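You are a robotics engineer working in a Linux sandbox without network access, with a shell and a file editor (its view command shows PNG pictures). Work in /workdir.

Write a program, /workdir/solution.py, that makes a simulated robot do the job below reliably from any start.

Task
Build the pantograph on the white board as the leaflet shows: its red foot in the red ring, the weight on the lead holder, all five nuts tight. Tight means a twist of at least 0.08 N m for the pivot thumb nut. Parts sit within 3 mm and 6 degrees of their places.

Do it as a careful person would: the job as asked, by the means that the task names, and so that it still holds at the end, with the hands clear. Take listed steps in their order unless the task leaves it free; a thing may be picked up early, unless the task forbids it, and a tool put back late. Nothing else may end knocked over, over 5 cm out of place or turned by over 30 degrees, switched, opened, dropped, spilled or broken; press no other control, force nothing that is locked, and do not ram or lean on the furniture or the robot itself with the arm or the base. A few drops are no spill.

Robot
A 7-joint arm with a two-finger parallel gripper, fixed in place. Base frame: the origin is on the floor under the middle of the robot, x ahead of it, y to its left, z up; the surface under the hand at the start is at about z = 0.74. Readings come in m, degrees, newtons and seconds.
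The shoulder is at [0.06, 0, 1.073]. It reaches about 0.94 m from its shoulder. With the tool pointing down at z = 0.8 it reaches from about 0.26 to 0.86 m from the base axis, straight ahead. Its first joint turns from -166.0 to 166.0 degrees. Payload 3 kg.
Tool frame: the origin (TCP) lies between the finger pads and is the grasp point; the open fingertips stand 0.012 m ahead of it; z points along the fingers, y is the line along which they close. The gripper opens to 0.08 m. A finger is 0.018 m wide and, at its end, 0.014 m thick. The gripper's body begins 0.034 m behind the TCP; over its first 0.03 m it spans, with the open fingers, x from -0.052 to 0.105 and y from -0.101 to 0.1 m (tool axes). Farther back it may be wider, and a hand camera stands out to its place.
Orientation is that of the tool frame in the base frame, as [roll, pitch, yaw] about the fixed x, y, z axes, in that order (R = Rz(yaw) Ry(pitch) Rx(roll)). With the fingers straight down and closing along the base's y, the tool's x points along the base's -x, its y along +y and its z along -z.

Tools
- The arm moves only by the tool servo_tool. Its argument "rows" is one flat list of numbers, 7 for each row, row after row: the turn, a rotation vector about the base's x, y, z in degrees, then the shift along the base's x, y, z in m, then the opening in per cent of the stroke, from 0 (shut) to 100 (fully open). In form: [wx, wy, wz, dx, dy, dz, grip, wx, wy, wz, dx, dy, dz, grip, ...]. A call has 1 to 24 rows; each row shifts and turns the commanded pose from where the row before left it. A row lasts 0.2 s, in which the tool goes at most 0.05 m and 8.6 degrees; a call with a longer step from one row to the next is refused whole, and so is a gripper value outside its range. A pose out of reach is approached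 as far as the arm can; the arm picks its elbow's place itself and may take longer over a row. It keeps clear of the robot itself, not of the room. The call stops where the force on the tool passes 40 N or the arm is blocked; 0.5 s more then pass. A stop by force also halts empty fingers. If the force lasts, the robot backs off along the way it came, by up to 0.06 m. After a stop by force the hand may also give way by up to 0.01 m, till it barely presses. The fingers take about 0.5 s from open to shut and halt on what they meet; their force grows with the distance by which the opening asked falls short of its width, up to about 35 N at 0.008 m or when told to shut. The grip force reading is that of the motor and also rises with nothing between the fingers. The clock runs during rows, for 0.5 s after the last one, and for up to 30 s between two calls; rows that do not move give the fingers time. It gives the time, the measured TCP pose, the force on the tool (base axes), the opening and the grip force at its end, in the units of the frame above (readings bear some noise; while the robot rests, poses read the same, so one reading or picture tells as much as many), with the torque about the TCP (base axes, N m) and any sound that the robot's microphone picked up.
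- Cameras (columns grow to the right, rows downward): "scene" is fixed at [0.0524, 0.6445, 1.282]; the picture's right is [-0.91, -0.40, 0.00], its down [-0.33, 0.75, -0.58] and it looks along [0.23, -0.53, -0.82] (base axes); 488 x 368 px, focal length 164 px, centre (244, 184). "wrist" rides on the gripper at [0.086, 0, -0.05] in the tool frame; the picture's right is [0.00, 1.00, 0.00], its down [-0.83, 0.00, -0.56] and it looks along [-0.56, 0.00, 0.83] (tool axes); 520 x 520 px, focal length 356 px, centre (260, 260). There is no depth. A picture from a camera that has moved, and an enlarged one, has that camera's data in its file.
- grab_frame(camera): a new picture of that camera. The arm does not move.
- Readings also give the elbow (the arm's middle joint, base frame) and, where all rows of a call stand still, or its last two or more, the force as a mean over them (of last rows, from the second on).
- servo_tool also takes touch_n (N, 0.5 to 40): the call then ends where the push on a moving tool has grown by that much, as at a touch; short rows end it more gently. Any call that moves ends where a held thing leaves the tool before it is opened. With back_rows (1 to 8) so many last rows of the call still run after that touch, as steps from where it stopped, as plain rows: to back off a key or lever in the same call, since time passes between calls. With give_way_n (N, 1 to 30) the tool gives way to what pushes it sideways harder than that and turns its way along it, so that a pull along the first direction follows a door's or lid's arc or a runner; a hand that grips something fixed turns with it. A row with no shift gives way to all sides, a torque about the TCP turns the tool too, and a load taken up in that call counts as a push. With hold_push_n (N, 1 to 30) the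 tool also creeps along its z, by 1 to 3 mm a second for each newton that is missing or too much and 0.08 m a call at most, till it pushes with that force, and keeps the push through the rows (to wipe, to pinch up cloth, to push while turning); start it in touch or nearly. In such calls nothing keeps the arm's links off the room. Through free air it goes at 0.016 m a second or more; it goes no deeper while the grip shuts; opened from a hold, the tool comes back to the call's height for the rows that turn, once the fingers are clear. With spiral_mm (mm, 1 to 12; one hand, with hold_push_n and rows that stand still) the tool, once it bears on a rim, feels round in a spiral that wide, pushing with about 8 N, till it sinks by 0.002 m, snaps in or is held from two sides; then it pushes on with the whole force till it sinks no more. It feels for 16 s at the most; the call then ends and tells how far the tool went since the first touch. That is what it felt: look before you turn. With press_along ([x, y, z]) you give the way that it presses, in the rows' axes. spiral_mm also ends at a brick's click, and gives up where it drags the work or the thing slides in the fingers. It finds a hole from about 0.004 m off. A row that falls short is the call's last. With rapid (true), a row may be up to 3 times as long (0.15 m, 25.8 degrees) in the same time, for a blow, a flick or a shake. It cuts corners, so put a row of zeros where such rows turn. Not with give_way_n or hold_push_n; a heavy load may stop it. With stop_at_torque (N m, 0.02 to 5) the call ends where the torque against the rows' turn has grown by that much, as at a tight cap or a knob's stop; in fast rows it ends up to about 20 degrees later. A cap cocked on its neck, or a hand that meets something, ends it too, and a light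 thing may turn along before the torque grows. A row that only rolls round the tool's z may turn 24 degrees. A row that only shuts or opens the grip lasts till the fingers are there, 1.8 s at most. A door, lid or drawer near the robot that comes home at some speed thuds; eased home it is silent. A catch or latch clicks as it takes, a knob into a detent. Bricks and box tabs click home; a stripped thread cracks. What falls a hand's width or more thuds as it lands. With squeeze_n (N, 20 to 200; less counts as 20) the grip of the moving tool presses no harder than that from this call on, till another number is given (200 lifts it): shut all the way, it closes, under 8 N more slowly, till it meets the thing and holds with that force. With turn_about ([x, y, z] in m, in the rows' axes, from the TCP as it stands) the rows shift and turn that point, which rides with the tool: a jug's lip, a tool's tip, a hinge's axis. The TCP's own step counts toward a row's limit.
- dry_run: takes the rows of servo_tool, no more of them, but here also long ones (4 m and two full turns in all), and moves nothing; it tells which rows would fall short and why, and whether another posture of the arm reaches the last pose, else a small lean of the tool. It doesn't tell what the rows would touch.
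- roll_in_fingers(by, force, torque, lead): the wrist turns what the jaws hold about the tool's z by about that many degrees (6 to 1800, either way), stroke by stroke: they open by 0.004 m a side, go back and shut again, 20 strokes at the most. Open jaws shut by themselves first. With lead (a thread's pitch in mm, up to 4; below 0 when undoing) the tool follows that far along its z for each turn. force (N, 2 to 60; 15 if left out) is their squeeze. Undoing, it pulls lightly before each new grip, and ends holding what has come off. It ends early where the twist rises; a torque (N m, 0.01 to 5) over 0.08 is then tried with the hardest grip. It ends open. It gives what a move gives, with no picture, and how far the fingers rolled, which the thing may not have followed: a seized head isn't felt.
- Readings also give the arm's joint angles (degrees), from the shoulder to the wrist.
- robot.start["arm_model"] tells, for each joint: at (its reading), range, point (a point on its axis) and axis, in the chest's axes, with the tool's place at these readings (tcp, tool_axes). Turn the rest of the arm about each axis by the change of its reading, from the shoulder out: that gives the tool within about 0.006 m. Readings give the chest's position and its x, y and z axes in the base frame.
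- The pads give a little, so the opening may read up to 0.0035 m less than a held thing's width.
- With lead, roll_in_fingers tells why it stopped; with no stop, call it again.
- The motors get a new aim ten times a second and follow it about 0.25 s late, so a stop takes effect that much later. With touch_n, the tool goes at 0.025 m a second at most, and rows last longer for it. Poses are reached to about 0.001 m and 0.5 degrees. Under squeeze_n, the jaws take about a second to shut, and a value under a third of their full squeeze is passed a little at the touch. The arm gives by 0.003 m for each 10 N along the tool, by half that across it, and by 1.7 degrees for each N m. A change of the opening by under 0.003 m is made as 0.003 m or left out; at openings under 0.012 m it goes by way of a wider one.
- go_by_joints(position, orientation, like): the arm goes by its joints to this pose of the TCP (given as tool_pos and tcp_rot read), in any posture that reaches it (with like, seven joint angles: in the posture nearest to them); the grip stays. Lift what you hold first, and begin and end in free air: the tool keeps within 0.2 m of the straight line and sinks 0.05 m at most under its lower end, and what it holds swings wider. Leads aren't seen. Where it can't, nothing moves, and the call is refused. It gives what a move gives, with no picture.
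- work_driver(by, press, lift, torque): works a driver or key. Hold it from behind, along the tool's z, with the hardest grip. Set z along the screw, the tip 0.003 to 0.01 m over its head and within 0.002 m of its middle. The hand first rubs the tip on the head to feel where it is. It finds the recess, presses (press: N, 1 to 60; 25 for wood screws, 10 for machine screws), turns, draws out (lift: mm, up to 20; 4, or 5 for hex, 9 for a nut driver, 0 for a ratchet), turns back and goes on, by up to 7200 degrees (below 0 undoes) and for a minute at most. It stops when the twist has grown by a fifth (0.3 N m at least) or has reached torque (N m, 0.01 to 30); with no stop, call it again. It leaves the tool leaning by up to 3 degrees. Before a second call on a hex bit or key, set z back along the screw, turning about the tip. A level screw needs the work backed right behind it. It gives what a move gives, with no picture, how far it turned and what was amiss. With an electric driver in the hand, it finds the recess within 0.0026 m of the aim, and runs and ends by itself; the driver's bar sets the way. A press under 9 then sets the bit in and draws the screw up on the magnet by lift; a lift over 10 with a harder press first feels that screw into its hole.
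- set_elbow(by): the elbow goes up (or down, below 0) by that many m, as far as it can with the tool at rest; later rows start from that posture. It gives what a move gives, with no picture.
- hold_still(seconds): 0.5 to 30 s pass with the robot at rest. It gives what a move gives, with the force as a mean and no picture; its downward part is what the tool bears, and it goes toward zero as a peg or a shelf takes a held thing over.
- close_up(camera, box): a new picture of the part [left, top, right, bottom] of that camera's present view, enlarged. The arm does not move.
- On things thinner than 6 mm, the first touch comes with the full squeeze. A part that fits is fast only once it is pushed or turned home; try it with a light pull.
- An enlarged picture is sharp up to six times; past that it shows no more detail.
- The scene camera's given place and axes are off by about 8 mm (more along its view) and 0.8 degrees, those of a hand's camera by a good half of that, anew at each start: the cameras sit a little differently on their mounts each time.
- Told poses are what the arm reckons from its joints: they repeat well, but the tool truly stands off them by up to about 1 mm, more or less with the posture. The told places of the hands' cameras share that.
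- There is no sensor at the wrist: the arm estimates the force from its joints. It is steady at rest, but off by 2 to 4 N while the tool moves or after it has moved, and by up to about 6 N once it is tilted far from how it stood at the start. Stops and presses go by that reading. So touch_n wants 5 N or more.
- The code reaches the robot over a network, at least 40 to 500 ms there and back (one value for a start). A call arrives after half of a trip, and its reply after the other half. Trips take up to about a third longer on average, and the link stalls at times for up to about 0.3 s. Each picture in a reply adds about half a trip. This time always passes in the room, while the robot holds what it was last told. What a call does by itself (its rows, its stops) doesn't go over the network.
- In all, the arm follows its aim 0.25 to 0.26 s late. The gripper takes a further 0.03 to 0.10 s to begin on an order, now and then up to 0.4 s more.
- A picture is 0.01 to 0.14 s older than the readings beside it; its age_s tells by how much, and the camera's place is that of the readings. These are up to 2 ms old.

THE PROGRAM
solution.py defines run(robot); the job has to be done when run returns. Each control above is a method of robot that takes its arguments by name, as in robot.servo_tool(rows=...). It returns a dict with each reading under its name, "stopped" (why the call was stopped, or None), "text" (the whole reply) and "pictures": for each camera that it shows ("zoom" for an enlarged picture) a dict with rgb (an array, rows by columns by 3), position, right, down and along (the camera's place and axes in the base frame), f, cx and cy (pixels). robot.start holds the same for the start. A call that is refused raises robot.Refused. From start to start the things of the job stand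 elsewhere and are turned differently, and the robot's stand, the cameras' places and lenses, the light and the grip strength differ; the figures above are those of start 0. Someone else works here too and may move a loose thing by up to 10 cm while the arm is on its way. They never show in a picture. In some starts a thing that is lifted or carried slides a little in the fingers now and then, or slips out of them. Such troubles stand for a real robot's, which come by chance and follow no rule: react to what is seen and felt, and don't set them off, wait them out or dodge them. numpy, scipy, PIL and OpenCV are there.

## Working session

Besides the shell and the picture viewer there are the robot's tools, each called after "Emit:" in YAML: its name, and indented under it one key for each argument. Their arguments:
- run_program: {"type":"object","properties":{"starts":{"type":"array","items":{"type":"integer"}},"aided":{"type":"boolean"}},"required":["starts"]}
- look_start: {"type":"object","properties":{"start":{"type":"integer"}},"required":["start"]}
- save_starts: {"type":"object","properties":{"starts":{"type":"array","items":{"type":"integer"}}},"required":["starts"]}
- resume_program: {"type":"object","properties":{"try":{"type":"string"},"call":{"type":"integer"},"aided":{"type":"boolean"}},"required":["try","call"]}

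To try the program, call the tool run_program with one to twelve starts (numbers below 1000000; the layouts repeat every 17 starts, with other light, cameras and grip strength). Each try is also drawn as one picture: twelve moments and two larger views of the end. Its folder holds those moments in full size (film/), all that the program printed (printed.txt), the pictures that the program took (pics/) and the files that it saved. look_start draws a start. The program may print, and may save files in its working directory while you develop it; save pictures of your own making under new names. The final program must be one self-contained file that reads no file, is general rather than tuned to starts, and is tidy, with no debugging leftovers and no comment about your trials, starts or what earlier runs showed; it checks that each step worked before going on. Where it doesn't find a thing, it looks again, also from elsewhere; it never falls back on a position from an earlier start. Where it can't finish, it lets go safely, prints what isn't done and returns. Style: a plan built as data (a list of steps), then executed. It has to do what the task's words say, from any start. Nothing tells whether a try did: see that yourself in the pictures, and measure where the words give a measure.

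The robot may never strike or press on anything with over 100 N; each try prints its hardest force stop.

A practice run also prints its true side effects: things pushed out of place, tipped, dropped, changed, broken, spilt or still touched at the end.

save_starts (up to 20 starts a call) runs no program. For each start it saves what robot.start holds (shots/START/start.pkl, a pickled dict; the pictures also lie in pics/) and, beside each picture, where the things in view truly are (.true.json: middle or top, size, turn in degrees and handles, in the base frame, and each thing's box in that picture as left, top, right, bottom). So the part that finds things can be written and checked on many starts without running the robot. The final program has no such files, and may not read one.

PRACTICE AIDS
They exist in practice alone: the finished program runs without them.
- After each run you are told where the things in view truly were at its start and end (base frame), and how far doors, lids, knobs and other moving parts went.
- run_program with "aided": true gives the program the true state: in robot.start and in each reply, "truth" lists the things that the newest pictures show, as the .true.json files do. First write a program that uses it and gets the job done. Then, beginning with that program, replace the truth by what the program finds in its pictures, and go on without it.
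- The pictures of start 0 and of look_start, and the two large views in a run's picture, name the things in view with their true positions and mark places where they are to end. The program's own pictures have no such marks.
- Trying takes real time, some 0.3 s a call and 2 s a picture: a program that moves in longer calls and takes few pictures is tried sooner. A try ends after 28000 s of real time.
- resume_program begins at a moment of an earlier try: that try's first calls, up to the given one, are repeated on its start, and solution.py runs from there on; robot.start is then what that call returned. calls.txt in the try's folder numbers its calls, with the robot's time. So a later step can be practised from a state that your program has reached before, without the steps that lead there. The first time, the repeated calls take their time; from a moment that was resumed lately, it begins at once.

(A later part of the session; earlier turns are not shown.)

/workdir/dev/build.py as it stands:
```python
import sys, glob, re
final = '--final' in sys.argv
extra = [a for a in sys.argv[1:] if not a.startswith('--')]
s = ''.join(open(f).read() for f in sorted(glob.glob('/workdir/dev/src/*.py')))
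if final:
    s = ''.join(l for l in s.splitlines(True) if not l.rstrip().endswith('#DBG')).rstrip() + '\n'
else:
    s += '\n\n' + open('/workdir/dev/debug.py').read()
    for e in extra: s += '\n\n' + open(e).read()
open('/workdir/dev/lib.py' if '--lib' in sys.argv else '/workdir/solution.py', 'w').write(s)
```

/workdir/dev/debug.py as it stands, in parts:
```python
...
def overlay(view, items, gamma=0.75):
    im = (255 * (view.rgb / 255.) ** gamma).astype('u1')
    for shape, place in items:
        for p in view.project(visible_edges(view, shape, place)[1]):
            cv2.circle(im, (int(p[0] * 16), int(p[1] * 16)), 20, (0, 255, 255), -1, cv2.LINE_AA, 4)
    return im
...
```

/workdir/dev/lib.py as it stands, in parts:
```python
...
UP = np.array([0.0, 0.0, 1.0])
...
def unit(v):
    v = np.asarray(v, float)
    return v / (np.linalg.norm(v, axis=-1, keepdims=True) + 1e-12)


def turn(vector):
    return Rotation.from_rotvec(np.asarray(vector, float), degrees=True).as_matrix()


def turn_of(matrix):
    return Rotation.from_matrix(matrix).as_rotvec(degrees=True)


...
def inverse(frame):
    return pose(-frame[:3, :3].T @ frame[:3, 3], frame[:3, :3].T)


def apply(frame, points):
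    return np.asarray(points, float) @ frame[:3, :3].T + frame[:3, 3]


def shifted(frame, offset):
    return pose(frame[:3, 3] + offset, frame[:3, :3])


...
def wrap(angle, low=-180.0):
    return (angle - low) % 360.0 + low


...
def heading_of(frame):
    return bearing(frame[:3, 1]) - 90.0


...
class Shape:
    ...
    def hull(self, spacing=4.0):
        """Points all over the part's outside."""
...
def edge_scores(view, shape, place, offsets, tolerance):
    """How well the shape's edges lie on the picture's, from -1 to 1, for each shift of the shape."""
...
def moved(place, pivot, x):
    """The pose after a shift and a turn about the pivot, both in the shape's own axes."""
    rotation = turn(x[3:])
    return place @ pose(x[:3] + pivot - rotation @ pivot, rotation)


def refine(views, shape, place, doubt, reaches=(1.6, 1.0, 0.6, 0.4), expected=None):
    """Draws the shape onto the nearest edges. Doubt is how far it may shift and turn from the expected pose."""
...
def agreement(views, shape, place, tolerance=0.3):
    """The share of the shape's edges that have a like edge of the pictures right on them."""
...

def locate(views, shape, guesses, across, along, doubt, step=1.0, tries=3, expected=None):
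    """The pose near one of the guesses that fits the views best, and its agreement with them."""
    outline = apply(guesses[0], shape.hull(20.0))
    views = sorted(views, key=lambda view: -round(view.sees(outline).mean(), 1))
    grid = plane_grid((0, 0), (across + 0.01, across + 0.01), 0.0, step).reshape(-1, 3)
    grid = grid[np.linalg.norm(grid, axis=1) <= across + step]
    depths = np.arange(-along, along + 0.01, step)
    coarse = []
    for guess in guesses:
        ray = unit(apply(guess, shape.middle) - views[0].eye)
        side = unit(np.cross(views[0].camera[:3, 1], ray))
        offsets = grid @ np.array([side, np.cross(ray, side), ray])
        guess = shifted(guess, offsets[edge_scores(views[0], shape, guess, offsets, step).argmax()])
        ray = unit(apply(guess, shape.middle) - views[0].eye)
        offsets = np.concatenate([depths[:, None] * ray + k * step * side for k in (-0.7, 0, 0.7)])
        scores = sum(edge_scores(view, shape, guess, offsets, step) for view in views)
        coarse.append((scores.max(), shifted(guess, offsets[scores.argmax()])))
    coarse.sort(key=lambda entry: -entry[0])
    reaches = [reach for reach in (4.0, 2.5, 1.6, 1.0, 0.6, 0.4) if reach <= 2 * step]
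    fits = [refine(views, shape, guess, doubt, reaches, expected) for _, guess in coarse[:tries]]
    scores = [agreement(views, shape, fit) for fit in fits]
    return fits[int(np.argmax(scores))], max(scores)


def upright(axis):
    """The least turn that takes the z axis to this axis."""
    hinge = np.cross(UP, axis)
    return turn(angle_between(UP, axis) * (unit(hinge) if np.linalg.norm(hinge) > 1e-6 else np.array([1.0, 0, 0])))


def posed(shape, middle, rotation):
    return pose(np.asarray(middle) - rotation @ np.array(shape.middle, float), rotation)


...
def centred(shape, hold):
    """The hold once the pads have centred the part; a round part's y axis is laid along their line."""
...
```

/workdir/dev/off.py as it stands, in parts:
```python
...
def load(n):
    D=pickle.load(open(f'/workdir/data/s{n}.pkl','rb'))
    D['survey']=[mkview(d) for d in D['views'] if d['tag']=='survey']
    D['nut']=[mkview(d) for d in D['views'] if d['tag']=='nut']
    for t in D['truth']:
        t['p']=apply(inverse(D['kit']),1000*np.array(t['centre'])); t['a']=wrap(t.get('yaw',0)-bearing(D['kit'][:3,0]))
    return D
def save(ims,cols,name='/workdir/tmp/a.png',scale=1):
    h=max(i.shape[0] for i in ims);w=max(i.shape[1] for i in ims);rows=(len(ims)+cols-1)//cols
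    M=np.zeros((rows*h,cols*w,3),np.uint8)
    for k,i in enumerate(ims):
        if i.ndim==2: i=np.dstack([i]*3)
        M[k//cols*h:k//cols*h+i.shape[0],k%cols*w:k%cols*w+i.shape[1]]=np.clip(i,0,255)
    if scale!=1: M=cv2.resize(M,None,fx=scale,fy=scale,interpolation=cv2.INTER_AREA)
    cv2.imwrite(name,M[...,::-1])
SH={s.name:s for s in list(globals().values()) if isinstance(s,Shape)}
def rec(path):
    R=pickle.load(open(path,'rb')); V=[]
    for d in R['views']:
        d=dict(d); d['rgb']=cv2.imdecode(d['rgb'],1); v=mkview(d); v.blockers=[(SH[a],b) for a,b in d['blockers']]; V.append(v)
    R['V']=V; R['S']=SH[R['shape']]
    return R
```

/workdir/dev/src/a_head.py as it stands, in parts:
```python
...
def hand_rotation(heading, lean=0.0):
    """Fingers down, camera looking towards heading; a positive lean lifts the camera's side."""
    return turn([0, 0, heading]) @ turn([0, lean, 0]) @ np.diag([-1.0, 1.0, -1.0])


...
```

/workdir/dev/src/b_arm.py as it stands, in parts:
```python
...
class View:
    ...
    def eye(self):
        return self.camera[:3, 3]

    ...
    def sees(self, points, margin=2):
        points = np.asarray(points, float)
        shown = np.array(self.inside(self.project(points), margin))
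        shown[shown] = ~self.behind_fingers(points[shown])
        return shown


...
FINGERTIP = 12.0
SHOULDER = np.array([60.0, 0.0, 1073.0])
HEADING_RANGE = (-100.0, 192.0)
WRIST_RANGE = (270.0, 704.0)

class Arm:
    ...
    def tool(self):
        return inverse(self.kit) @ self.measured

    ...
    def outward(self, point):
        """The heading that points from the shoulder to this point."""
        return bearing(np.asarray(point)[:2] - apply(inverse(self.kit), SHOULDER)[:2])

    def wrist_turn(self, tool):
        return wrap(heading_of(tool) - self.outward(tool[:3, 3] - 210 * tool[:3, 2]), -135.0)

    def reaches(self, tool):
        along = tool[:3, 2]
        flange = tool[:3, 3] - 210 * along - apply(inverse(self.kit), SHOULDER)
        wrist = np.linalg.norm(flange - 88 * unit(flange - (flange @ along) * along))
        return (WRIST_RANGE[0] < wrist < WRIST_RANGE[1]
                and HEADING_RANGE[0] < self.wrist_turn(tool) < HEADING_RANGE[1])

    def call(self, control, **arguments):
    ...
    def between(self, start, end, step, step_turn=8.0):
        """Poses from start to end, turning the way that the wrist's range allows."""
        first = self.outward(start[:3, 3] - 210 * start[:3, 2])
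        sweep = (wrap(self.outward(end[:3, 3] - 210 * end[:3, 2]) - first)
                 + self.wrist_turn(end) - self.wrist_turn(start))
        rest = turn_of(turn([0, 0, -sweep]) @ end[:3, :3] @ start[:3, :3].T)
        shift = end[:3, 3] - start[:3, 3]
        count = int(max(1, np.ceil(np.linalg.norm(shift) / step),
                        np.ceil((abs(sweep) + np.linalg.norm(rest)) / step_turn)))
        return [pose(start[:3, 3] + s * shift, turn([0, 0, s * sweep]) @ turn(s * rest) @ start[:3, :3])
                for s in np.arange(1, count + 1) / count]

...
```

View /workdir/tmp/v.png

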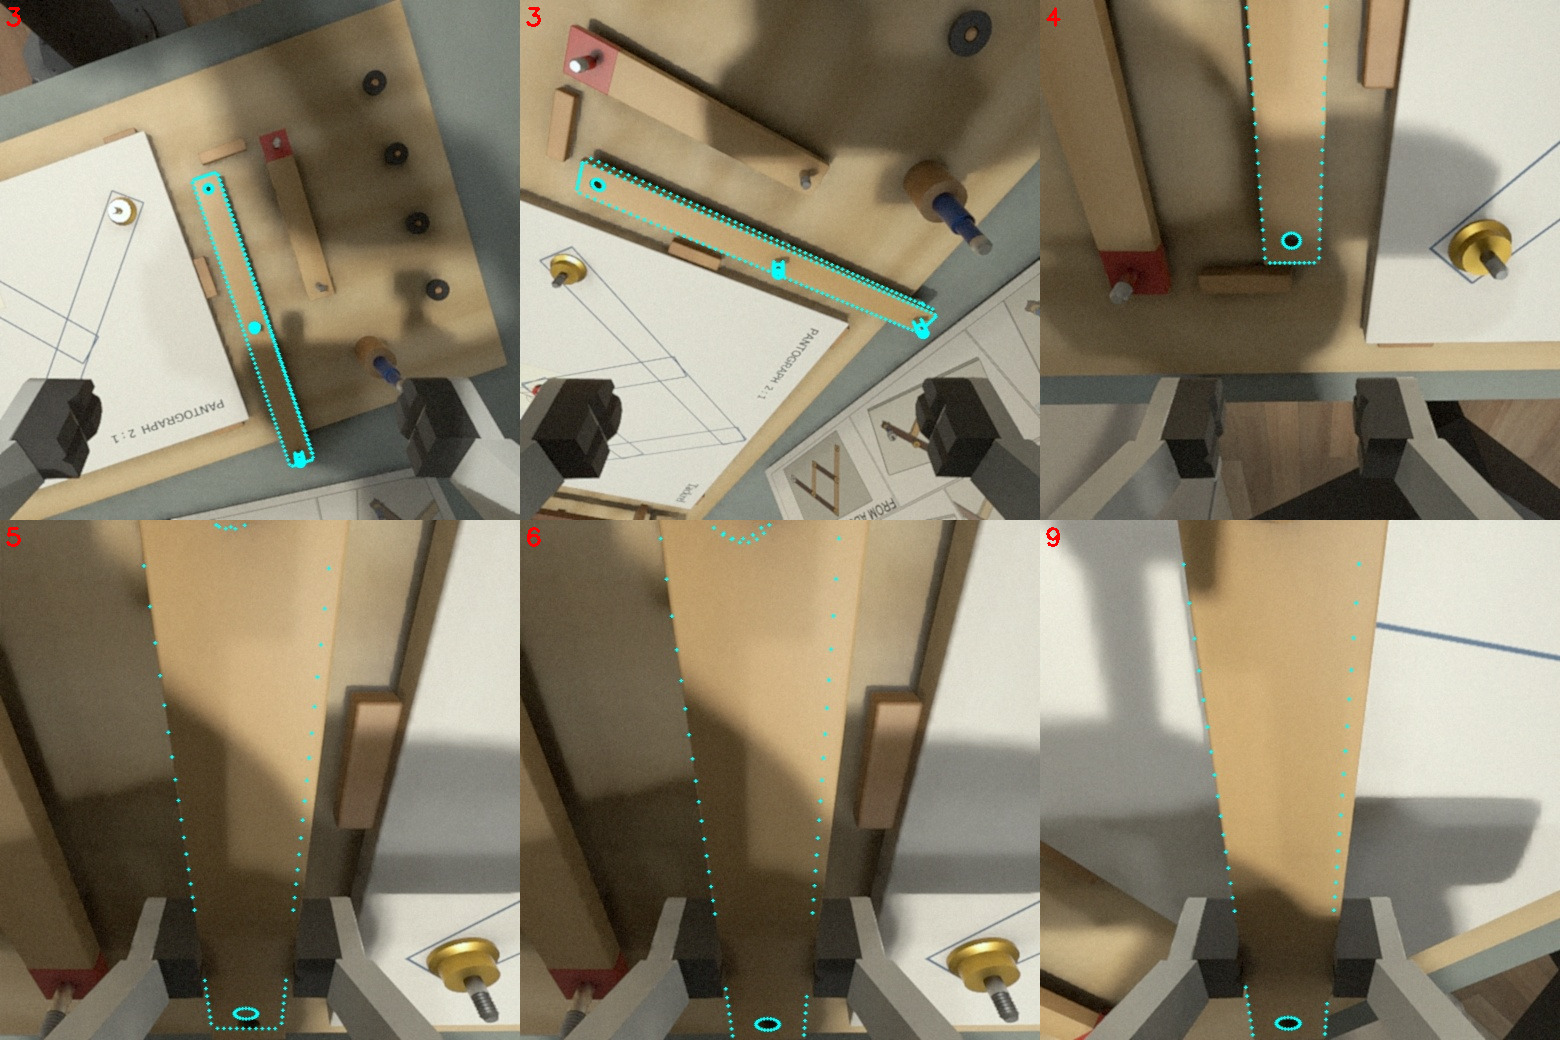

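```bash
cd /workdir && cp -r dev/src tmp/src_018 && python3 - <<'E'
import re
def sub(path, old, new, count=1):
    s = open(path).read()
    assert old in s, (path, old)
    open(path, 'w').write(s.replace(old, new, count))

# ---- arm
p='dev/src/b_arm.py'
sub(p, '''HEADING_RANGE = (-100.0, 192.0)
''', '')
sub(p, '''    def wrist_turn(self, tool):
        return wrap(heading_of(tool) - self.outward(tool[:3, 3] - 210 * tool[:3, 2]), -135.0)

    def reaches(self, tool):
        along = tool[:3, 2]
        flange = tool[:3, 3] - 210 * along - apply(inverse(self.kit), SHOULDER)
        wrist = np.linalg.norm(flange - 88 * unit(flange - (flange @ along) * along))
        return (WRIST_RANGE[0] < wrist < WRIST_RANGE[1]
                and HEADING_RANGE[0] < self.wrist_turn(tool) < HEADING_RANGE[1])
''', '''    def wrist_turn(self, tool):
        """How far the hand is turned from pointing outward, within the range of the last joint."""
        return wrap(heading_of(tool) - self.outward(apply(tool, FLANGE)), -135.0)

    def reaches(self, tool, slack=0.0):
        along, flange = tool[:3, 2], apply(tool, FLANGE) - apply(inverse(self.kit), SHOULDER)
        wrist = np.linalg.norm(flange - 88 * unit(flange - (flange @ along) * along))
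        return WRIST_RANGE[0] - slack < wrist < WRIST_RANGE[1] + slack
''')
sub(p, '''SHOULDER = np.array([60.0, 0.0, 1073.0])
''', '''SHOULDER = np.array([60.0, 0.0, 1073.0])
FLANGE = np.array([0.0, 0.0, -210.0])
''')
sub(p, '''        first = self.outward(start[:3, 3] - 210 * start[:3, 2])
        sweep = (wrap(self.outward(end[:3, 3] - 210 * end[:3, 2]) - first)
                 + self.wrist_turn(end) - self.wrist_turn(start))
''', '''        wound = -self.reply["joint angles"][6]
        change = self.wrist_turn(end) - wound - wrap(self.wrist_turn(start) - wound)
        sweep = (wrap(self.outward(apply(end, FLANGE)) - self.outward(apply(start, FLANGE)))
                 + (wrap(change) if abs(wrap(change)) < 20 else change))
''')

# ---- fitting
p='dev/src/e_fit.py'
s=open(p).read()
a=s.index('def locate('); b=s.index('def upright(')
s=s[:a]+'''def lattice(extents, step, axes=np.eye(3)):
    """Shifts by whole steps, up to these extents either way along the axes."""
    ticks = [step * np.arange(-(extent // step), extent // step + 1) for extent in extents]
    return np.stack(np.meshgrid(*ticks), -1).reshape(-1, 3) @ axes.T


def best_shift(views, shape, place, offsets, step):
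    scores = sum(edge_scores(view, shape, place, offsets, step) for view in views)
    return scores.max(), shifted(place, offsets[scores.argmax()])


def best_fit(views, shape, coarse, doubt, step, tries, expected=None):
    """Refines the best few of the scored poses. Returns the one that agrees best with the views, and how well."""
    coarse = sorted(coarse, key=lambda entry: -entry[0])[:tries]
    reaches = [reach for reach in (4.0, 2.5, 1.6, 1.0, 0.6, 0.4) if reach <= 2 * step]
    fits = [refine(views, shape, guess, doubt, reaches, expected) for _, guess in coarse]
    scores = [agreement(views, shape, fit) for fit in fits]
    return fits[int(np.argmax(scores))], max(scores)


def locate_near(views, shape, expected, extents, doubt, swings=(0,)):
    """The shape's pose within the extents of the expected one, along the kit's axes, and its agreement."""
    guesses = [posed(shape, apply(expected, shape.middle), turn(swing * UP) @ expected[:3, :3]) for swing in swings]
    coarse = [best_shift(views, shape, guess, lattice(extents, 0.8), 0.8) for guess in guesses]
    return best_fit(views, shape, coarse, doubt, 0.8, 3, expected)


def locate(views, shape, guesses, across, along, doubt, step=1.0, tries=3):
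    """The pose near one of the guesses, across and along the line of sight, that fits best, and its agreement."""
    outline = apply(guesses[0], shape.hull(20.0))
    views = sorted(views, key=lambda view: -round(view.sees(outline).mean(), 1))

    def sight(place):
        ray = unit(apply(place, shape.middle) - views[0].eye)
        side = unit(np.cross(views[0].camera[:3, 1], ray))
        return np.array([side, np.cross(ray, side), ray]).T

    coarse = []
    for guess in guesses:
        guess = best_shift(views[:1], shape, guess, lattice((across, across, 0), step, sight(guess)), step)[1]
        coarse.append(best_shift(views, shape, guess, lattice((step, 0, along), step, sight(guess)), step))
    return best_fit(views, shape, coarse, doubt, step, tries)


def locate_in_hand(view, shape, hold):
    """The pose of a part that may have slid and tipped between the pads since it sat there so, and its agreement."""
    pads, fits = apply(inverse(hold), (0, 0, shape.grip)), []
    for most, slide, doubt in ((2, 3, [1.5, 0.5, 1.0, 0.5, 2, 0.5]), (30, 10, [4, 0.5, 4, 0.5, 6, 0.5])):
        offsets = lattice((slide, 0, slide), 0.8, view.tool[:3, :3])
        guesses = [moved(view.tool @ hold, pads, np.array([0, 0, 0, 0, pitch, 0])) for pitch in range(-most, most + 1, 2)]
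        coarse = [best_shift([view], shape, guess, offsets, 0.8) for guess in guesses]
        fits.append(best_fit([view], shape, coarse, doubt, 0.8, 4))
        if fits[0][1] > 0.75:
            break
    return fits[-1] if fits[-1][1] > fits[0][1] + 0.04 else fits[0]


'''+s[b:]
open(p,'w').write(s)
E
python3 dev/build.py --lib && cat dev/off.py && cat > tmp/t10.py <<'E'
import sys,glob,time; sys.path.insert(0,'/workdir/dev')
from off import *
import lib
from lib import *
for run in sys.argv[1:]:
  for f in sorted(glob.glob(f'/workdir/runs/{run}/r*.pkl')):
    R=rec(f)
    if R['tag']!='in hand': continue
    v=R['V'][0]; S=R['S']; t=time.time()
    pl,fit=locate_in_hand(v,S,centred(S,inverse(v.tool)@R['before']) if 0 else inverse(v.tool)@R['before'])
    d=inverse(R['place'])@pl; m=np.array(S.middle,float)
    if abs(fit-R['fit'])>0.04 or np.abs(apply(d,m)-m).max()>0.4: print(f[-22:],S.name,'%.2f -> %.2f'%(R['fit'],fit),(apply(d,m)-m).round(1),turn_of(d[:3,:3]).round(1),'%.1fs'%(time.time()-t))
E
python3 tmp/t10.py 018_start36 018_start37 018_start34
```

```text
import sys; sys.path.insert(0,'/workdir/dev')
from lib import *
def mkview(d):
    v=View(dict(rgb=d['rgb'],f=d['f'],cx=d['c'][0]+.5,cy=d['c'][1]+.5,position=[0,0,0],right=[1,0,0],down=[0,1,0],along=[0,0,1]),d['camera'],d['tool']); v.opening=d['opening']; return v
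def load(n):
    D=pickle.load(open(f'/workdir/data/s{n}.pkl','rb'))
    D['survey']=[mkview(d) for d in D['views'] if d['tag']=='survey']
    D['nut']=[mkview(d) for d in D['views'] if d['tag']=='nut']
    for t in D['truth']:
        t['p']=apply(inverse(D['kit']),1000*np.array(t['centre'])); t['a']=wrap(t.get('yaw',0)-bearing(D['kit'][:3,0]))
    return D
def save(ims,cols,name='/workdir/tmp/a.png',scale=1):
    h=max(i.shape[0] for i in ims);w=max(i.shape[1] for i in ims);rows=(len(ims)+cols-1)//cols
    M=np.zeros((rows*h,cols*w,3),np.uint8)
    for k,i in enumerate(ims):
        if i.ndim==2: i=np.dstack([i]*3)
        M[k//cols*h:k//cols*h+i.shape[0],k%cols*w:k%cols*w+i.shape[1]]=np.clip(i,0,255)
    if scale!=1: M=cv2.resize(M,None,fx=scale,fy=scale,interpolation=cv2.INTER_AREA)
    cv2.imwrite(name,M[...,::-1])
SH={s.name:s for s in list(globals().values()) if isinstance(s,Shape)}
def rec(path):
    R=pickle.load(open(path,'rb')); V=[]
    for d in R['views']:
        d=dict(d); d['rgb']=cv2.imdecode(d['rgb'],1); v=mkview(d); v.blockers=[(SH[a],b) for a,b in d['blockers']]; V.append(v)
    R['V']=V; R['S']=SH[R['shape']]
    return R
s/018_start36/r005.pkl long pale bar 0.45 -> 0.59 [-0.7  0.6 -2.6] [0.1 2.5 0.6] 0.6s
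s/018_start36/r006.pkl long pale bar 0.52 -> 0.59 [ 0.9 -0.4  1.3] [-0.  -0.5 -0.2] 0.6s
s/018_start36/r008.pkl long pale bar 0.54 -> 0.56 [-0.5  0.7 -2.7] [0.  1.5 0.4] 0.6s
s/018_start36/r009.pkl long pale bar 0.56 -> 0.56 [-0.6  0.9 -3.4] [0.  1.8 0.5] 0.6s
s/018_start36/r011.pkl long pale bar 0.56 -> 0.55 [ 0.9  0.1 -0.5] [-0.   0.5  0.1] 0.5s
s/018_start36/r015.pkl short pale bar 0.78 -> 0.83 [-0.  -0.1 -0.3] [ 0.   0.2 -0. ] 0.2s
s/018_start36/r022.pkl washer 0.97 -> 0.97 [ 1.1 -0.1 -0.7] [-0.  -0.7  0. ] 0.1s
s/018_start36/r029.pkl washer 0.95 -> 0.96 [ 0.5 -0.  -0.3] [-0.1 -0.3  0. ] 0.2s
s/018_start36/r035.pkl washer 0.93 -> 0.93 [ 0.5 -0.  -0.3] [ 0.  -0.4 -0. ] 0.1s
s/018_start36/r037.pkl washer 0.93 -> 0.94 [ 0.6 -0.  -0.3] [ 0.  -0.4 -0. ] 0.1s
s/018_start36/r041.pkl washer 0.45 -> 0.60 [ 2.2 -0.3  2.5] [-0.   0.5  0. ] 0.3s
s/018_start36/r042.pkl washer 0.64 -> 0.60 [ 2.4 -0.4 -1.4] [-0.  -1.2 -0. ] 0.2s
s/018_start36/r045.pkl washer 0.65 -> 0.66 [-0.6 -0.   0.4] [-0.1  0.6  0. ] 0.2s
s/018_start37/r003.pkl long pale bar 0.83 -> 0.83 [0.2 0.1 0.5] [ 0.2 -0.2  0. ] 0.2s
s/018_start37/r005.pkl long pale bar 0.86 -> 0.86 [-0.3  0.  -0.7] [0.1 0.3 0. ] 0.2s
s/018_start37/r010.pkl short pale bar 0.70 -> 0.72 [-0.  -0.2 -0.4] [-0.1  0.2 -0.1] 0.8s
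s/018_start37/r012.pkl short pale bar 0.72 -> 0.80 [-0.4 -0.  -0.8] [ 0.  1. -0.] 0.2s
s/018_start37/r013.pkl short pale bar 0.73 -> 0.78 [-0.4 -0.  -1. ] [-0.1  1.1  0. ] 0.2s
s/018_start37/r019.pkl washer 0.90 -> 0.90 [-0.8 -0.   0.5] [-0.   0.5  0. ] 0.1s
s/018_start37/r023.pkl washer 0.97 -> 0.97 [ 0.7  0.  -0.4] [-0.  -0.4 -0. ] 0.2s
s/018_start37/r025.pkl washer 0.86 -> 0.86 [ 0.7 -0.  -0.4] [-0.1 -0.4 -0. ] 0.1s
s/018_start37/r029.pkl washer 0.96 -> 0.96 [-0.5 -0.   0.3] [-0.   0.3 -0. ] 0.2s
s/018_start37/r031.pkl washer 0.88 -> 0.88 [ 0.7 -0.  -0.4] [-0.  -0.4  0. ] 0.1s
s/018_start37/r041.pkl long dark bar 0.89 -> 0.95 [ 0.2 -0.   0.7] [-0.  -1.  -0.1] 0.2s
s/018_start37/r045.pkl long dark bar 0.81 -> 0.87 [0.1 0.2 0.3] [ 0.  -0.4  0.3] 0.2s
s/018_start37/r049.pkl short dark bar 0.92 -> 0.88 [0.  0.  0.5] [-0.  -0.5  0. ] 0.1s
s/018_start37/r052.pkl short dark bar 0.89 -> 0.93 [-0.  -0.1 -0.4] [ 0.   0.4 -0.1] 0.1s
s/018_start37/r059.pkl nut 0.88 -> 0.88 [-0.5  0.   0.2] [-0.   0.2  0. ] 0.1s
s/018_start37/r092.pkl nut 0.90 -> 0.95 [ 0.1 -0.  -1.1] [-0.1 -0.  -0. ] 0.1s
s/018_start37/r103.pkl lead holder 0.85 -> 0.84 [ 0.9 -0.  -0.5] [-0.  -0.1  0. ] 0.1s
s/018_start37/r105.pkl lead holder 0.82 -> 0.83 [ 0.7  0.  -0.3] [-0.  -0.6 -0. ] 0.1s
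s/018_start34/r003.pkl long pale bar 0.85 -> 0.82 [ 0.  -0.2 -0.5] [-0.   0.2 -0.1] 0.2s
s/018_start34/r006.pkl long pale bar 0.85 -> 0.86 [0.  0.1 0.5] [ 0.  -0.3  0. ] 0.2s
s/018_start34/r012.pkl short pale bar 0.81 -> 0.83 [-0.4 -0.1 -0.6] [ 0.1  0.9 -0.2] 0.2s
s/018_start34/r019.pkl washer 0.89 -> 0.88 [ 0.6 -0.1 -0.4] [-0.1 -0.2  0. ] 0.1s
s/018_start34/r023.pkl washer 0.96 -> 0.97 [ 0.8 -0.1 -0.5] [-0.2 -0.3  0. ] 0.1s
s/018_start34/r025.pkl washer 0.89 -> 0.90 [ 1.3 -0.1 -0.8] [-0.1 -0.7  0. ] 0.1s
s/018_start34/r035.pkl washer 0.97 -> 0.97 [ 0.5 -0.1 -0.3] [-0.1 -0.2  0. ] 0.1s
```

```bash
cd /workdir && grep -v '^   #' runs/018_start36/trace.txt | cut -c1-200 | sed -n '/^039/,/^046/p'; cat > tmp/t11.py <<'E'
import sys,glob,time; sys.path.insert(0,'/workdir/dev')
from off import *
ims=[]
for n in (5,9,40,41,42,45):
    R=rec(f'/workdir/runs/018_start36/r{n:03d}.pkl'); v=R['V'][0]; S=R['S']
    pl=R['place']
    if R['tag']=='in hand': pl,fit=locate_in_hand(v,S,inverse(v.tool)@R['before'])
    h=inverse(v.tool)@pl
    print(n,h[:3,3].round(2),turn_of(h[:3,:3]@hand_rotation(0).T).round(2), v.opening)
    ims.append(overlay(v,[(S,pl)]))
save(ims,3,'/workdir/tmp/v.png')
E
python3 tmp/t11.py
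```

```text
039 inspect washer fit 0.69 at [-385.9 -104.6   -4.2] yaw -0.08 tilt 7.3 ERR [-1.   0.1 -2.3] tilt 0
040 before grasp washer fit 0.81 at [-385.9 -104.3   -4. ] yaw -0.08 tilt 7.3 d [-0.    0.35  0.17] [ 0.02 -0.01  0.  ] ERR [-1.   0.4 -2.1] tilt 0
041 in hand washer fit 0.45 at [-388.6 -105.5   13.5] yaw 99.98 tilt 7.2 d [-0.53  1.18 -0.37] [-0.31 -0.54 -0.  ] ERR [-1.6 -0.1 -2.6] tilt 1
042 in hand washer fit 0.64 at [-388.2 -105.7   17.5] yaw 100.20 tilt 7.3 d [-0.78  1.37  3.64] [-0.28  1.19  0.  ] ERR [-1.2 -0.2  1.4] tilt 1
043 seat stud fit 0.84 at [ -0.1 -74.8   0.7] yaw 0.00 tilt 0.1 d [-0.05  0.24  0.7 ] [0.02 0.14 0.  ]
044 in hand washer fit 0.65 at [ -0.7 -74.8  43.4] yaw -134.81 tilt 0.5 d [ 0.11 -0.07  0.  ] [-0.27  0.14  0.  ] ERR [ 0.7 -1.5  1.3] tilt 7
045 in hand washer fit 0.65 at [ -0.9 -75.   43.2] yaw -134.81 tilt 0.5 d [ 0.43 -0.1  -0.23] [-0.3   0.26  0.  ] ERR [ 0.5 -1.7  1.1] tilt 7
hover miss [-0.52  0.01 18.78] [ 0.31 -0.01 -0.21]
lowered 4.37
046 seated washer fit 0.87 at [ -0.2 -74.7  15.2] yaw -135.00 tilt 0.2 d [ 0.06 -0.15  0.22] [ 0.09  0.12 -0.  ] ERR [-0.2 -1.4  0.1] tilt 0
5 [-35.54   0.1    5.61] [   4.4     0.08 -179.93] 21.4
9 [-35.45   0.33   5.13] [ -7.71  -0.18 179.2 ] 21.4
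40 [49.15 -1.59 81.14] [  0.34  -0.43 100.04] 32.4
41 [-1.86  0.91  9.17] [ 0.31 -0.05 -0.  ] 17.8
42 [-1.86  0.91  9.17] [ 0.31 -0.05 -0.  ] 17.8
45 [0.81 1.23 7.54] [ 0.36  0.84 -0.  ] 17.8
```

View /workdir/tmp/v.png

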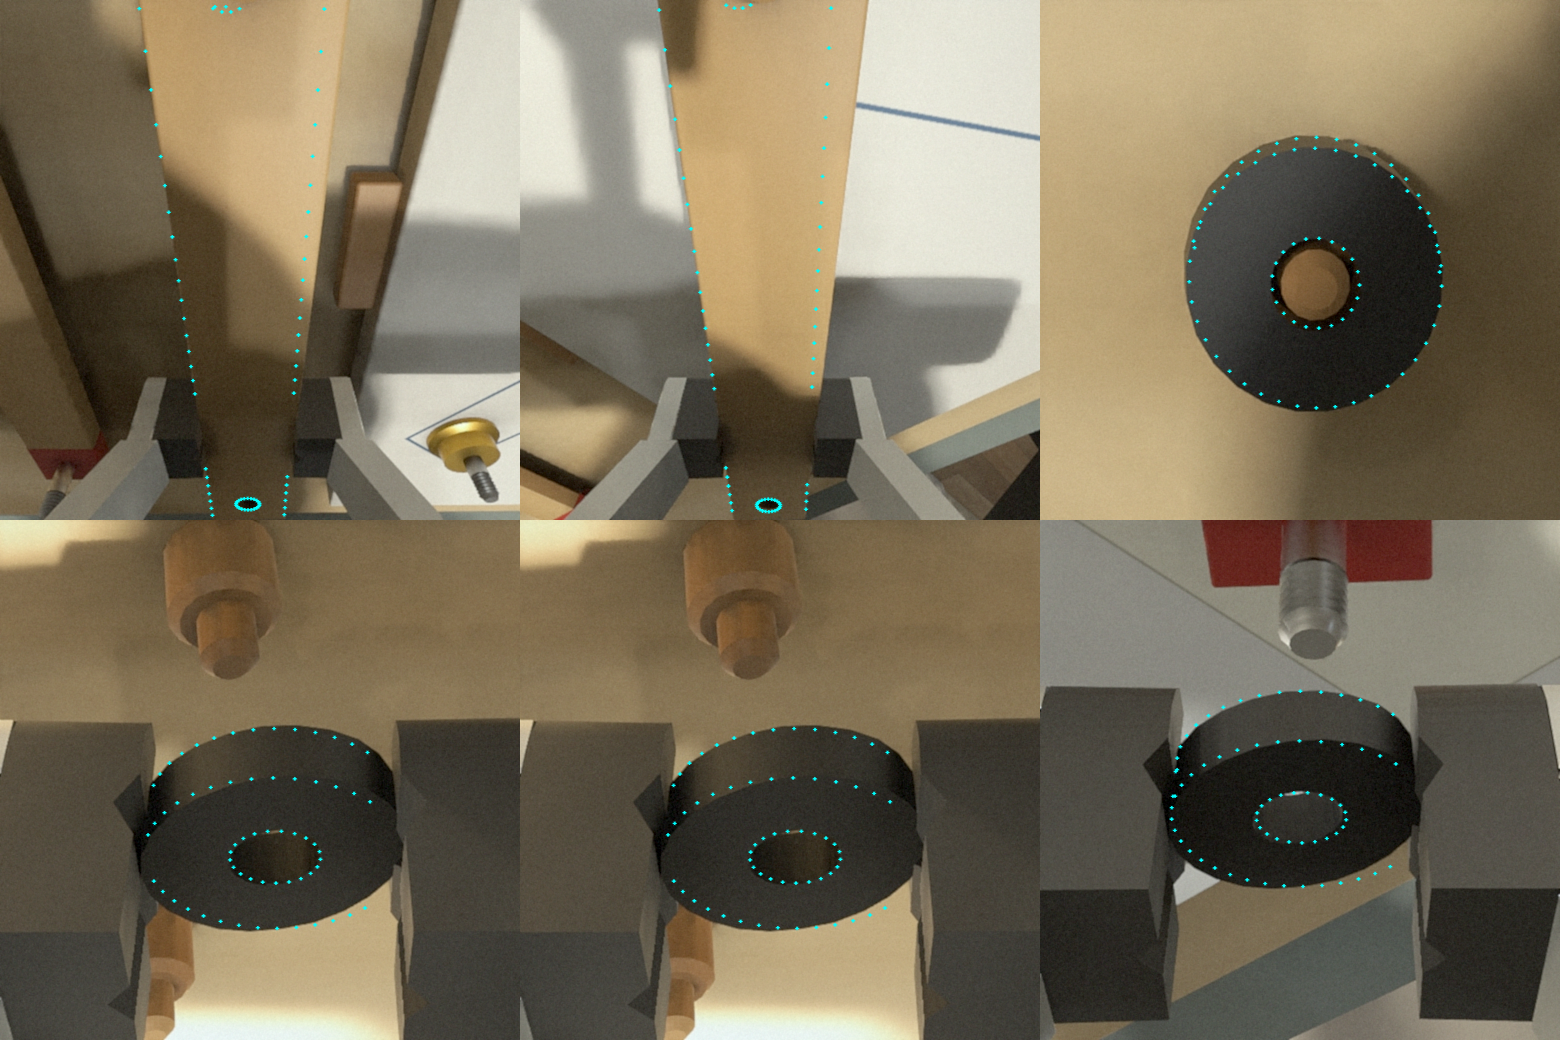

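```bash
cd /workdir && grep -h -E '^(calibrated|touched)' runs/018_start*/trace.txt; cat > tmp/t12.py <<'E'
import sys,glob,time; sys.path.insert(0,'/workdir/dev')
from off import *
for run in sys.argv[1:]:
  out=[]
  for f in sorted(glob.glob(f'/workdir/runs/{run}/r*.pkl')):
    R=pickle.load(open(f,'rb'))
    if R['tag']!='in hand' or R['shape'] not in('washer','nut'): continue
    h=inverse(R['views'][0]['tool'])@R['place']
    out.append(apply(h,SH[R['shape']].middle).round(1).tolist())
  print(run,out)
E
python3 tmp/t12.py 018_start34 018_start36 018_start37 018_start40; grep -m14 '#' runs/018_start36/trace.txt | cut -c1-120
```

```text
calibrated [437.59 395.19 758.38] -45.05 [ 89.71   6.98 -50.88] [ 0.25 -0.43  0.14]
touched 0.259 [437.59 395.18 758.64] -45.05 [ 89.57   6.97 -51.25] [ 0.3  -0.43  0.14]
calibrated [437.85 395.79 757.98] -45.07 [ 82.38   3.46 -45.12] [-0.48  0.2  -0.1 ]
touched 0.344 [437.83 395.79 758.92] -45.04 [ 81.86   3.36 -46.45] [-0.3   0.22 -0.11]
calibrated [472.82 359.86 758.29] -44.92 [ 88.97   0.06 -46.49] [0.18 0.43 0.03]
touched 0.261 [472.83 359.86 758.88] -44.9 [ 88.69   0.03 -47.32] [0.29 0.44 0.02]
calibrated [508.63 324.86 759.48] -45.09 [ 82.03  -0.34 -47.68] [-0.12 -0.14 -0.35]
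touched 0.251 [508.64 324.87 759.15] -45.1 [ 82.16  -0.31 -47.24] [-0.17 -0.15 -0.34]
018_start34 [[-0.5, 0.3, 7.3], [-0.3, 0.3, 7.2], [-0.1, 0.4, 7.2], [0.1, 0.5, 7.2], [0.4, 0.5, 6.6], [0.5, 0.5, 6.6], [-0.3, 0.5, 6.6], [-0.2, 0.5, 6.6]]
018_start36 [[0.1, 0.8, 7.7], [0.2, 0.8, 7.7], [-0.2, 0.7, 7.1], [-0.2, 0.7, 7.1], [0.8, 0.8, 7.0], [0.9, 0.7, 6.9], [0.3, 1.2, 9.7], [0.5, 1.4, 5.7], [0.5, 1.3, 5.7], [0.1, 1.3, 5.9]]
018_start37 [[-1.2, 0.0, 6.0], [-0.9, 0.0, 5.9], [-0.1, -0.0, 6.6], [-0.2, -0.0, 6.7], [0.1, -0.1, 7.7], [0.2, -0.2, 7.7], [0.0, -0.0, 6.4], [0.1, -0.1, 6.4], [-0.3, -0.1, 6.2], [0.2, -0.1, 6.0], [-0.5, -0.0, 5.6], [0.1, -0.0, 5.3], [-1.4, -0.0, 5.9], [-0.6, -0.0, 5.5], [-1.1, -0.1, 5.6], [-0.9, -0.1, 5.5], [-0.5, -0.0, 11.3], [-0.5, -0.0, 6.0], [-0.1, -0.0, 5.7]]
018_start40 [[0.4, 0.3, 7.0], [0.7, 0.3, 6.9], [0.4, 0.3, 7.4], [0.5, 0.3, 7.4], [0.6, 0.3, 6.8], [0.8, 0.3, 6.7], [-0.3, 0.3, 6.9], [-0.3, 0.3, 7.0], [-1.1, 0.3, 5.9], [-0.7, 0.3, 5.7], [-0.0, 0.3, 6.0], [0.1, 0.3, 5.9]]
   # 1 0.8 servo_tool {'rows': 1} [147.7 382.6 301.3] h0.0 l0.0 F [0.0, 0.0, 0.0] T [0.01, 0.0, 0.0] w 0.0799 0.1 q7 76.
   # 3 5.3 servo_tool {'rows': 9} [ -0.4  12.9 194.2] h-268.6 l24.9 F [0.0, 1.2, 0.2] T [-0.25, 0.06, -0.24] w 0.0799 0.
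   # 5 8.7 servo_tool {'rows': 12} [108.4   0.2 184.6] h6.4 l20.2 F [-0.4, 1.1, -1.6] T [-0.12, -0.15, -0.17] w 0.0799 0
   # 7 12.4 servo_tool {'rows': 14} [110.8 -42.9 139.6] h-268.3 l0.5 F [0.0, 0.2, 0.7] T [-0.18, -0.07, -0.14] w 0.0799 
   # 9 14.6 servo_tool {'rows': 6} [-109.2  -52.   115.6] h-268.8 l9.9 F [-1.3, -1.0, 0.7] T [-0.01, -0.12, -0.13] w 0.0
   # 11 18.4 servo_tool {'rows': 14} [-63.9  -0.1 163.3] h-178.4 l9.9 F [-0.5, 1.2, -0.2] T [-0.22, -0.04, -0.26] w 0.07
   # 13 21.9 servo_tool {'rows': 13} [ -0.7 -12.7 195. ] h-93.3 l24.8 F [-0.7, 1.2, -0.4] T [-0.25, -0.12, -0.31] w 0.07
   # 15 23.7 servo_tool {'rows': 4} [ 72.6  42.5 141.2] h-93.6 l0.6 F [-1.5, 0.2, -0.4] T [-0.14, -0.06, -0.16] w 0.0799
   # 17 29.4 servo_tool {'rows': 23} [ 1.  14.9 38. ] h-268.4 l0.3 F [-1.0, -0.1, 0.5] T [0.01, -0.14, -0.18] w 0.0302 0
   # 19 31.1 servo_tool {'rows': 4} [ 1.1 15.1 19.1] h-268.1 l0.1 F [-1.3, -0.2, 0.9] T [0.09, -0.13, -0.19] w 0.0302 0.
   # 20 34.5 servo_tool {'rows': 21, 'touch_n': 6} [ 1.2 14.8 12.9] h-268.1 l0.1 F [-1.3, 0.5, 1.6] T [-0.05, -0.12, -0.
   # 21 35.6 servo_tool {'rows': 2} [-0.  14.4 72.3] h-268.6 l0.4 F [-0.6, 1.1, 1.1] T [-0.23, -0.08, -0.16] w 0.0302 0.
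   # 22 37.0 servo_tool {'rows': 1} [-0.  14.8 71.3] h-268.6 l0.5 F [-0.5, 1.1, 0.7] T [-0.18, -0.16, -0.14] w 0.0799 0.
   # 23 40.0 servo_tool {'rows': 12} [-307.4   73.8  237.2] h33.3 l28.2 F [-1.6, 0.5, -1.6] T [-0.17, -0.08, -0.14] w 0.
```

```bash
cd /workdir && python3 - <<'E'
def sub(path, old, new, count=1):
    s = open(path).read()
    assert old in s, (path, old)
    open(path, 'w').write(s.replace(old, new, count))
p='dev/src/e_fit.py'
s=open(p).read()
a=s.index('def locate_in_hand('); b=s.index('def upright(')
s=s[:a]+'''def locate_in_hand(view, shape, hold):
    """The pose of a part that may have slid and tipped between the pads since it sat there so, and its agreement."""
    pads = apply(inverse(hold), (0, 0, shape.grip))

    def tipped(turns):
        return [moved(view.tool @ hold, pads, np.r_[0, 0, 0, turned]) for turned in turns]

    sideways = (0, 0, 1) if shape.slabs else (4, 0, 0)
    near = locate([view], shape, tipped([(0, 0, 0)]), 2.4, 0, [1.5, 1, 0.5, 0.5, 2, 0.5], 0.8, 1)
    if near[1] > 0.78:
        return near
    offsets = lattice((10, 1, 10), 1.0, view.tool[:3, :3])
    coarse = [best_shift([view], shape, guess, offsets, 1.0) for guess in tipped((0, p, 0) for p in range(-30, 31, 2))]
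    coarse += [best_shift([view], shape, guess, lattice((3, 2, 3), 1.0, view.tool[:3, :3]), 1.0)
               for guess in tipped(k * np.array(sideways) + (0, p, 0) for k in (-1, 1) for p in (-2, 0, 2))]
    far = best_fit([view], shape, coarse, [4, 1, 4, 2, 6, 1], 1.0, 6)
    return far if far[1] > near[1] + 0.05 else near


'''+s[b:]
open(p,'w').write(s)
E
python3 dev/build.py --lib; python3 tmp/t10.py 018_start36 018_start37 018_start34 018_start40; python3 tmp/t11.py
```

```text
s/018_start36/r005.pkl long pale bar 0.45 -> 0.90 [ 0.6 -1.2  3.9] [-0.  -0.5 -0.2] 0.9s
s/018_start36/r006.pkl long pale bar 0.52 -> 0.90 [ 1.8 -2.2  7.9] [-0.1 -3.4 -0.9] 0.9s
s/018_start36/r008.pkl long pale bar 0.54 -> 0.81 [ 2.4 -2.   7.3] [-0.1 -2.8 -0.8] 0.9s
s/018_start36/r009.pkl long pale bar 0.56 -> 0.81 [ 2.4 -1.8  6.6] [-0.1 -2.5 -0.7] 0.9s
s/018_start36/r010.pkl long pale bar 0.55 -> 0.77 [ 0.9 -1.7  6.4] [-0.7 -2.9 -0.7] 0.8s
s/018_start36/r011.pkl long pale bar 0.56 -> 0.77 [ 1.8 -1.6  5.9] [-0.7 -2.4 -0.7] 0.8s
s/018_start36/r041.pkl washer 0.45 -> 0.93 [ 0.6 -0.5  3.5] [-6.2  0.9  0.1] 0.4s
s/018_start36/r042.pkl washer 0.64 -> 0.93 [ 0.8 -0.6 -0.5] [-6.3 -0.9  0. ] 0.4s
s/018_start36/r044.pkl washer 0.65 -> 0.96 [ 0.6 -0.5 -0.4] [-6.1  0.4  0.1] 0.4s
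s/018_start36/r045.pkl washer 0.65 -> 0.96 [ 0.3 -0.5 -0.2] [-6.1  0.2  0.1] 0.4s
s/018_start37/r017.pkl washer 0.97 -> 0.97 [-0.4  0.   0.2] [0.  0.2 0. ] 0.1s
s/018_start37/r045.pkl long dark bar 0.81 -> 0.87 [0.1 0.2 0.3] [-0.  -0.5  0.2] 0.1s
s/018_start37/r103.pkl lead holder 0.85 -> 0.81 [ 0.3 -0.   0.8] [ 0.   0.3 -0. ] 0.1s
s/018_start34/r003.pkl long pale bar 0.85 -> 0.83 [-0.   0.2  0.7] [ 0.  -0.2  0.1] 0.1s
s/018_start34/r017.pkl washer 0.95 -> 0.94 [-0.4  0.   0.3] [ 0.   0.2 -0. ] 0.1s
s/018_start40/r005.pkl long pale bar 0.86 -> 0.80 [ 0.  -0.2  0.6] [ 0.  -0.4 -0.1] 0.1s
s/018_start40/r006.pkl long pale bar 0.91 -> 0.96 [-0.1 -0.3 -1. ] [ 0.1  0.7 -0.2] 0.1s
5 [-34.17   0.26   5.3 ] [  -0.24   -0.09 -179.2 ] 21.4
9 [-32.04   0.61   4.28] [   0.97   -0.04 -179.47] 21.4
40 [49.15 -1.59 81.14] [  0.34  -0.43 100.04] 32.4
41 [-0.26  0.51  8.16] [ 6.56  0.31 -0.1 ] 17.8
42 [-0.26  0.51  8.16] [ 6.56  0.31 -0.1 ] 17.8
45 [-0.15  0.55  8.09] [ 6.4   0.49 -0.09] 17.8
```

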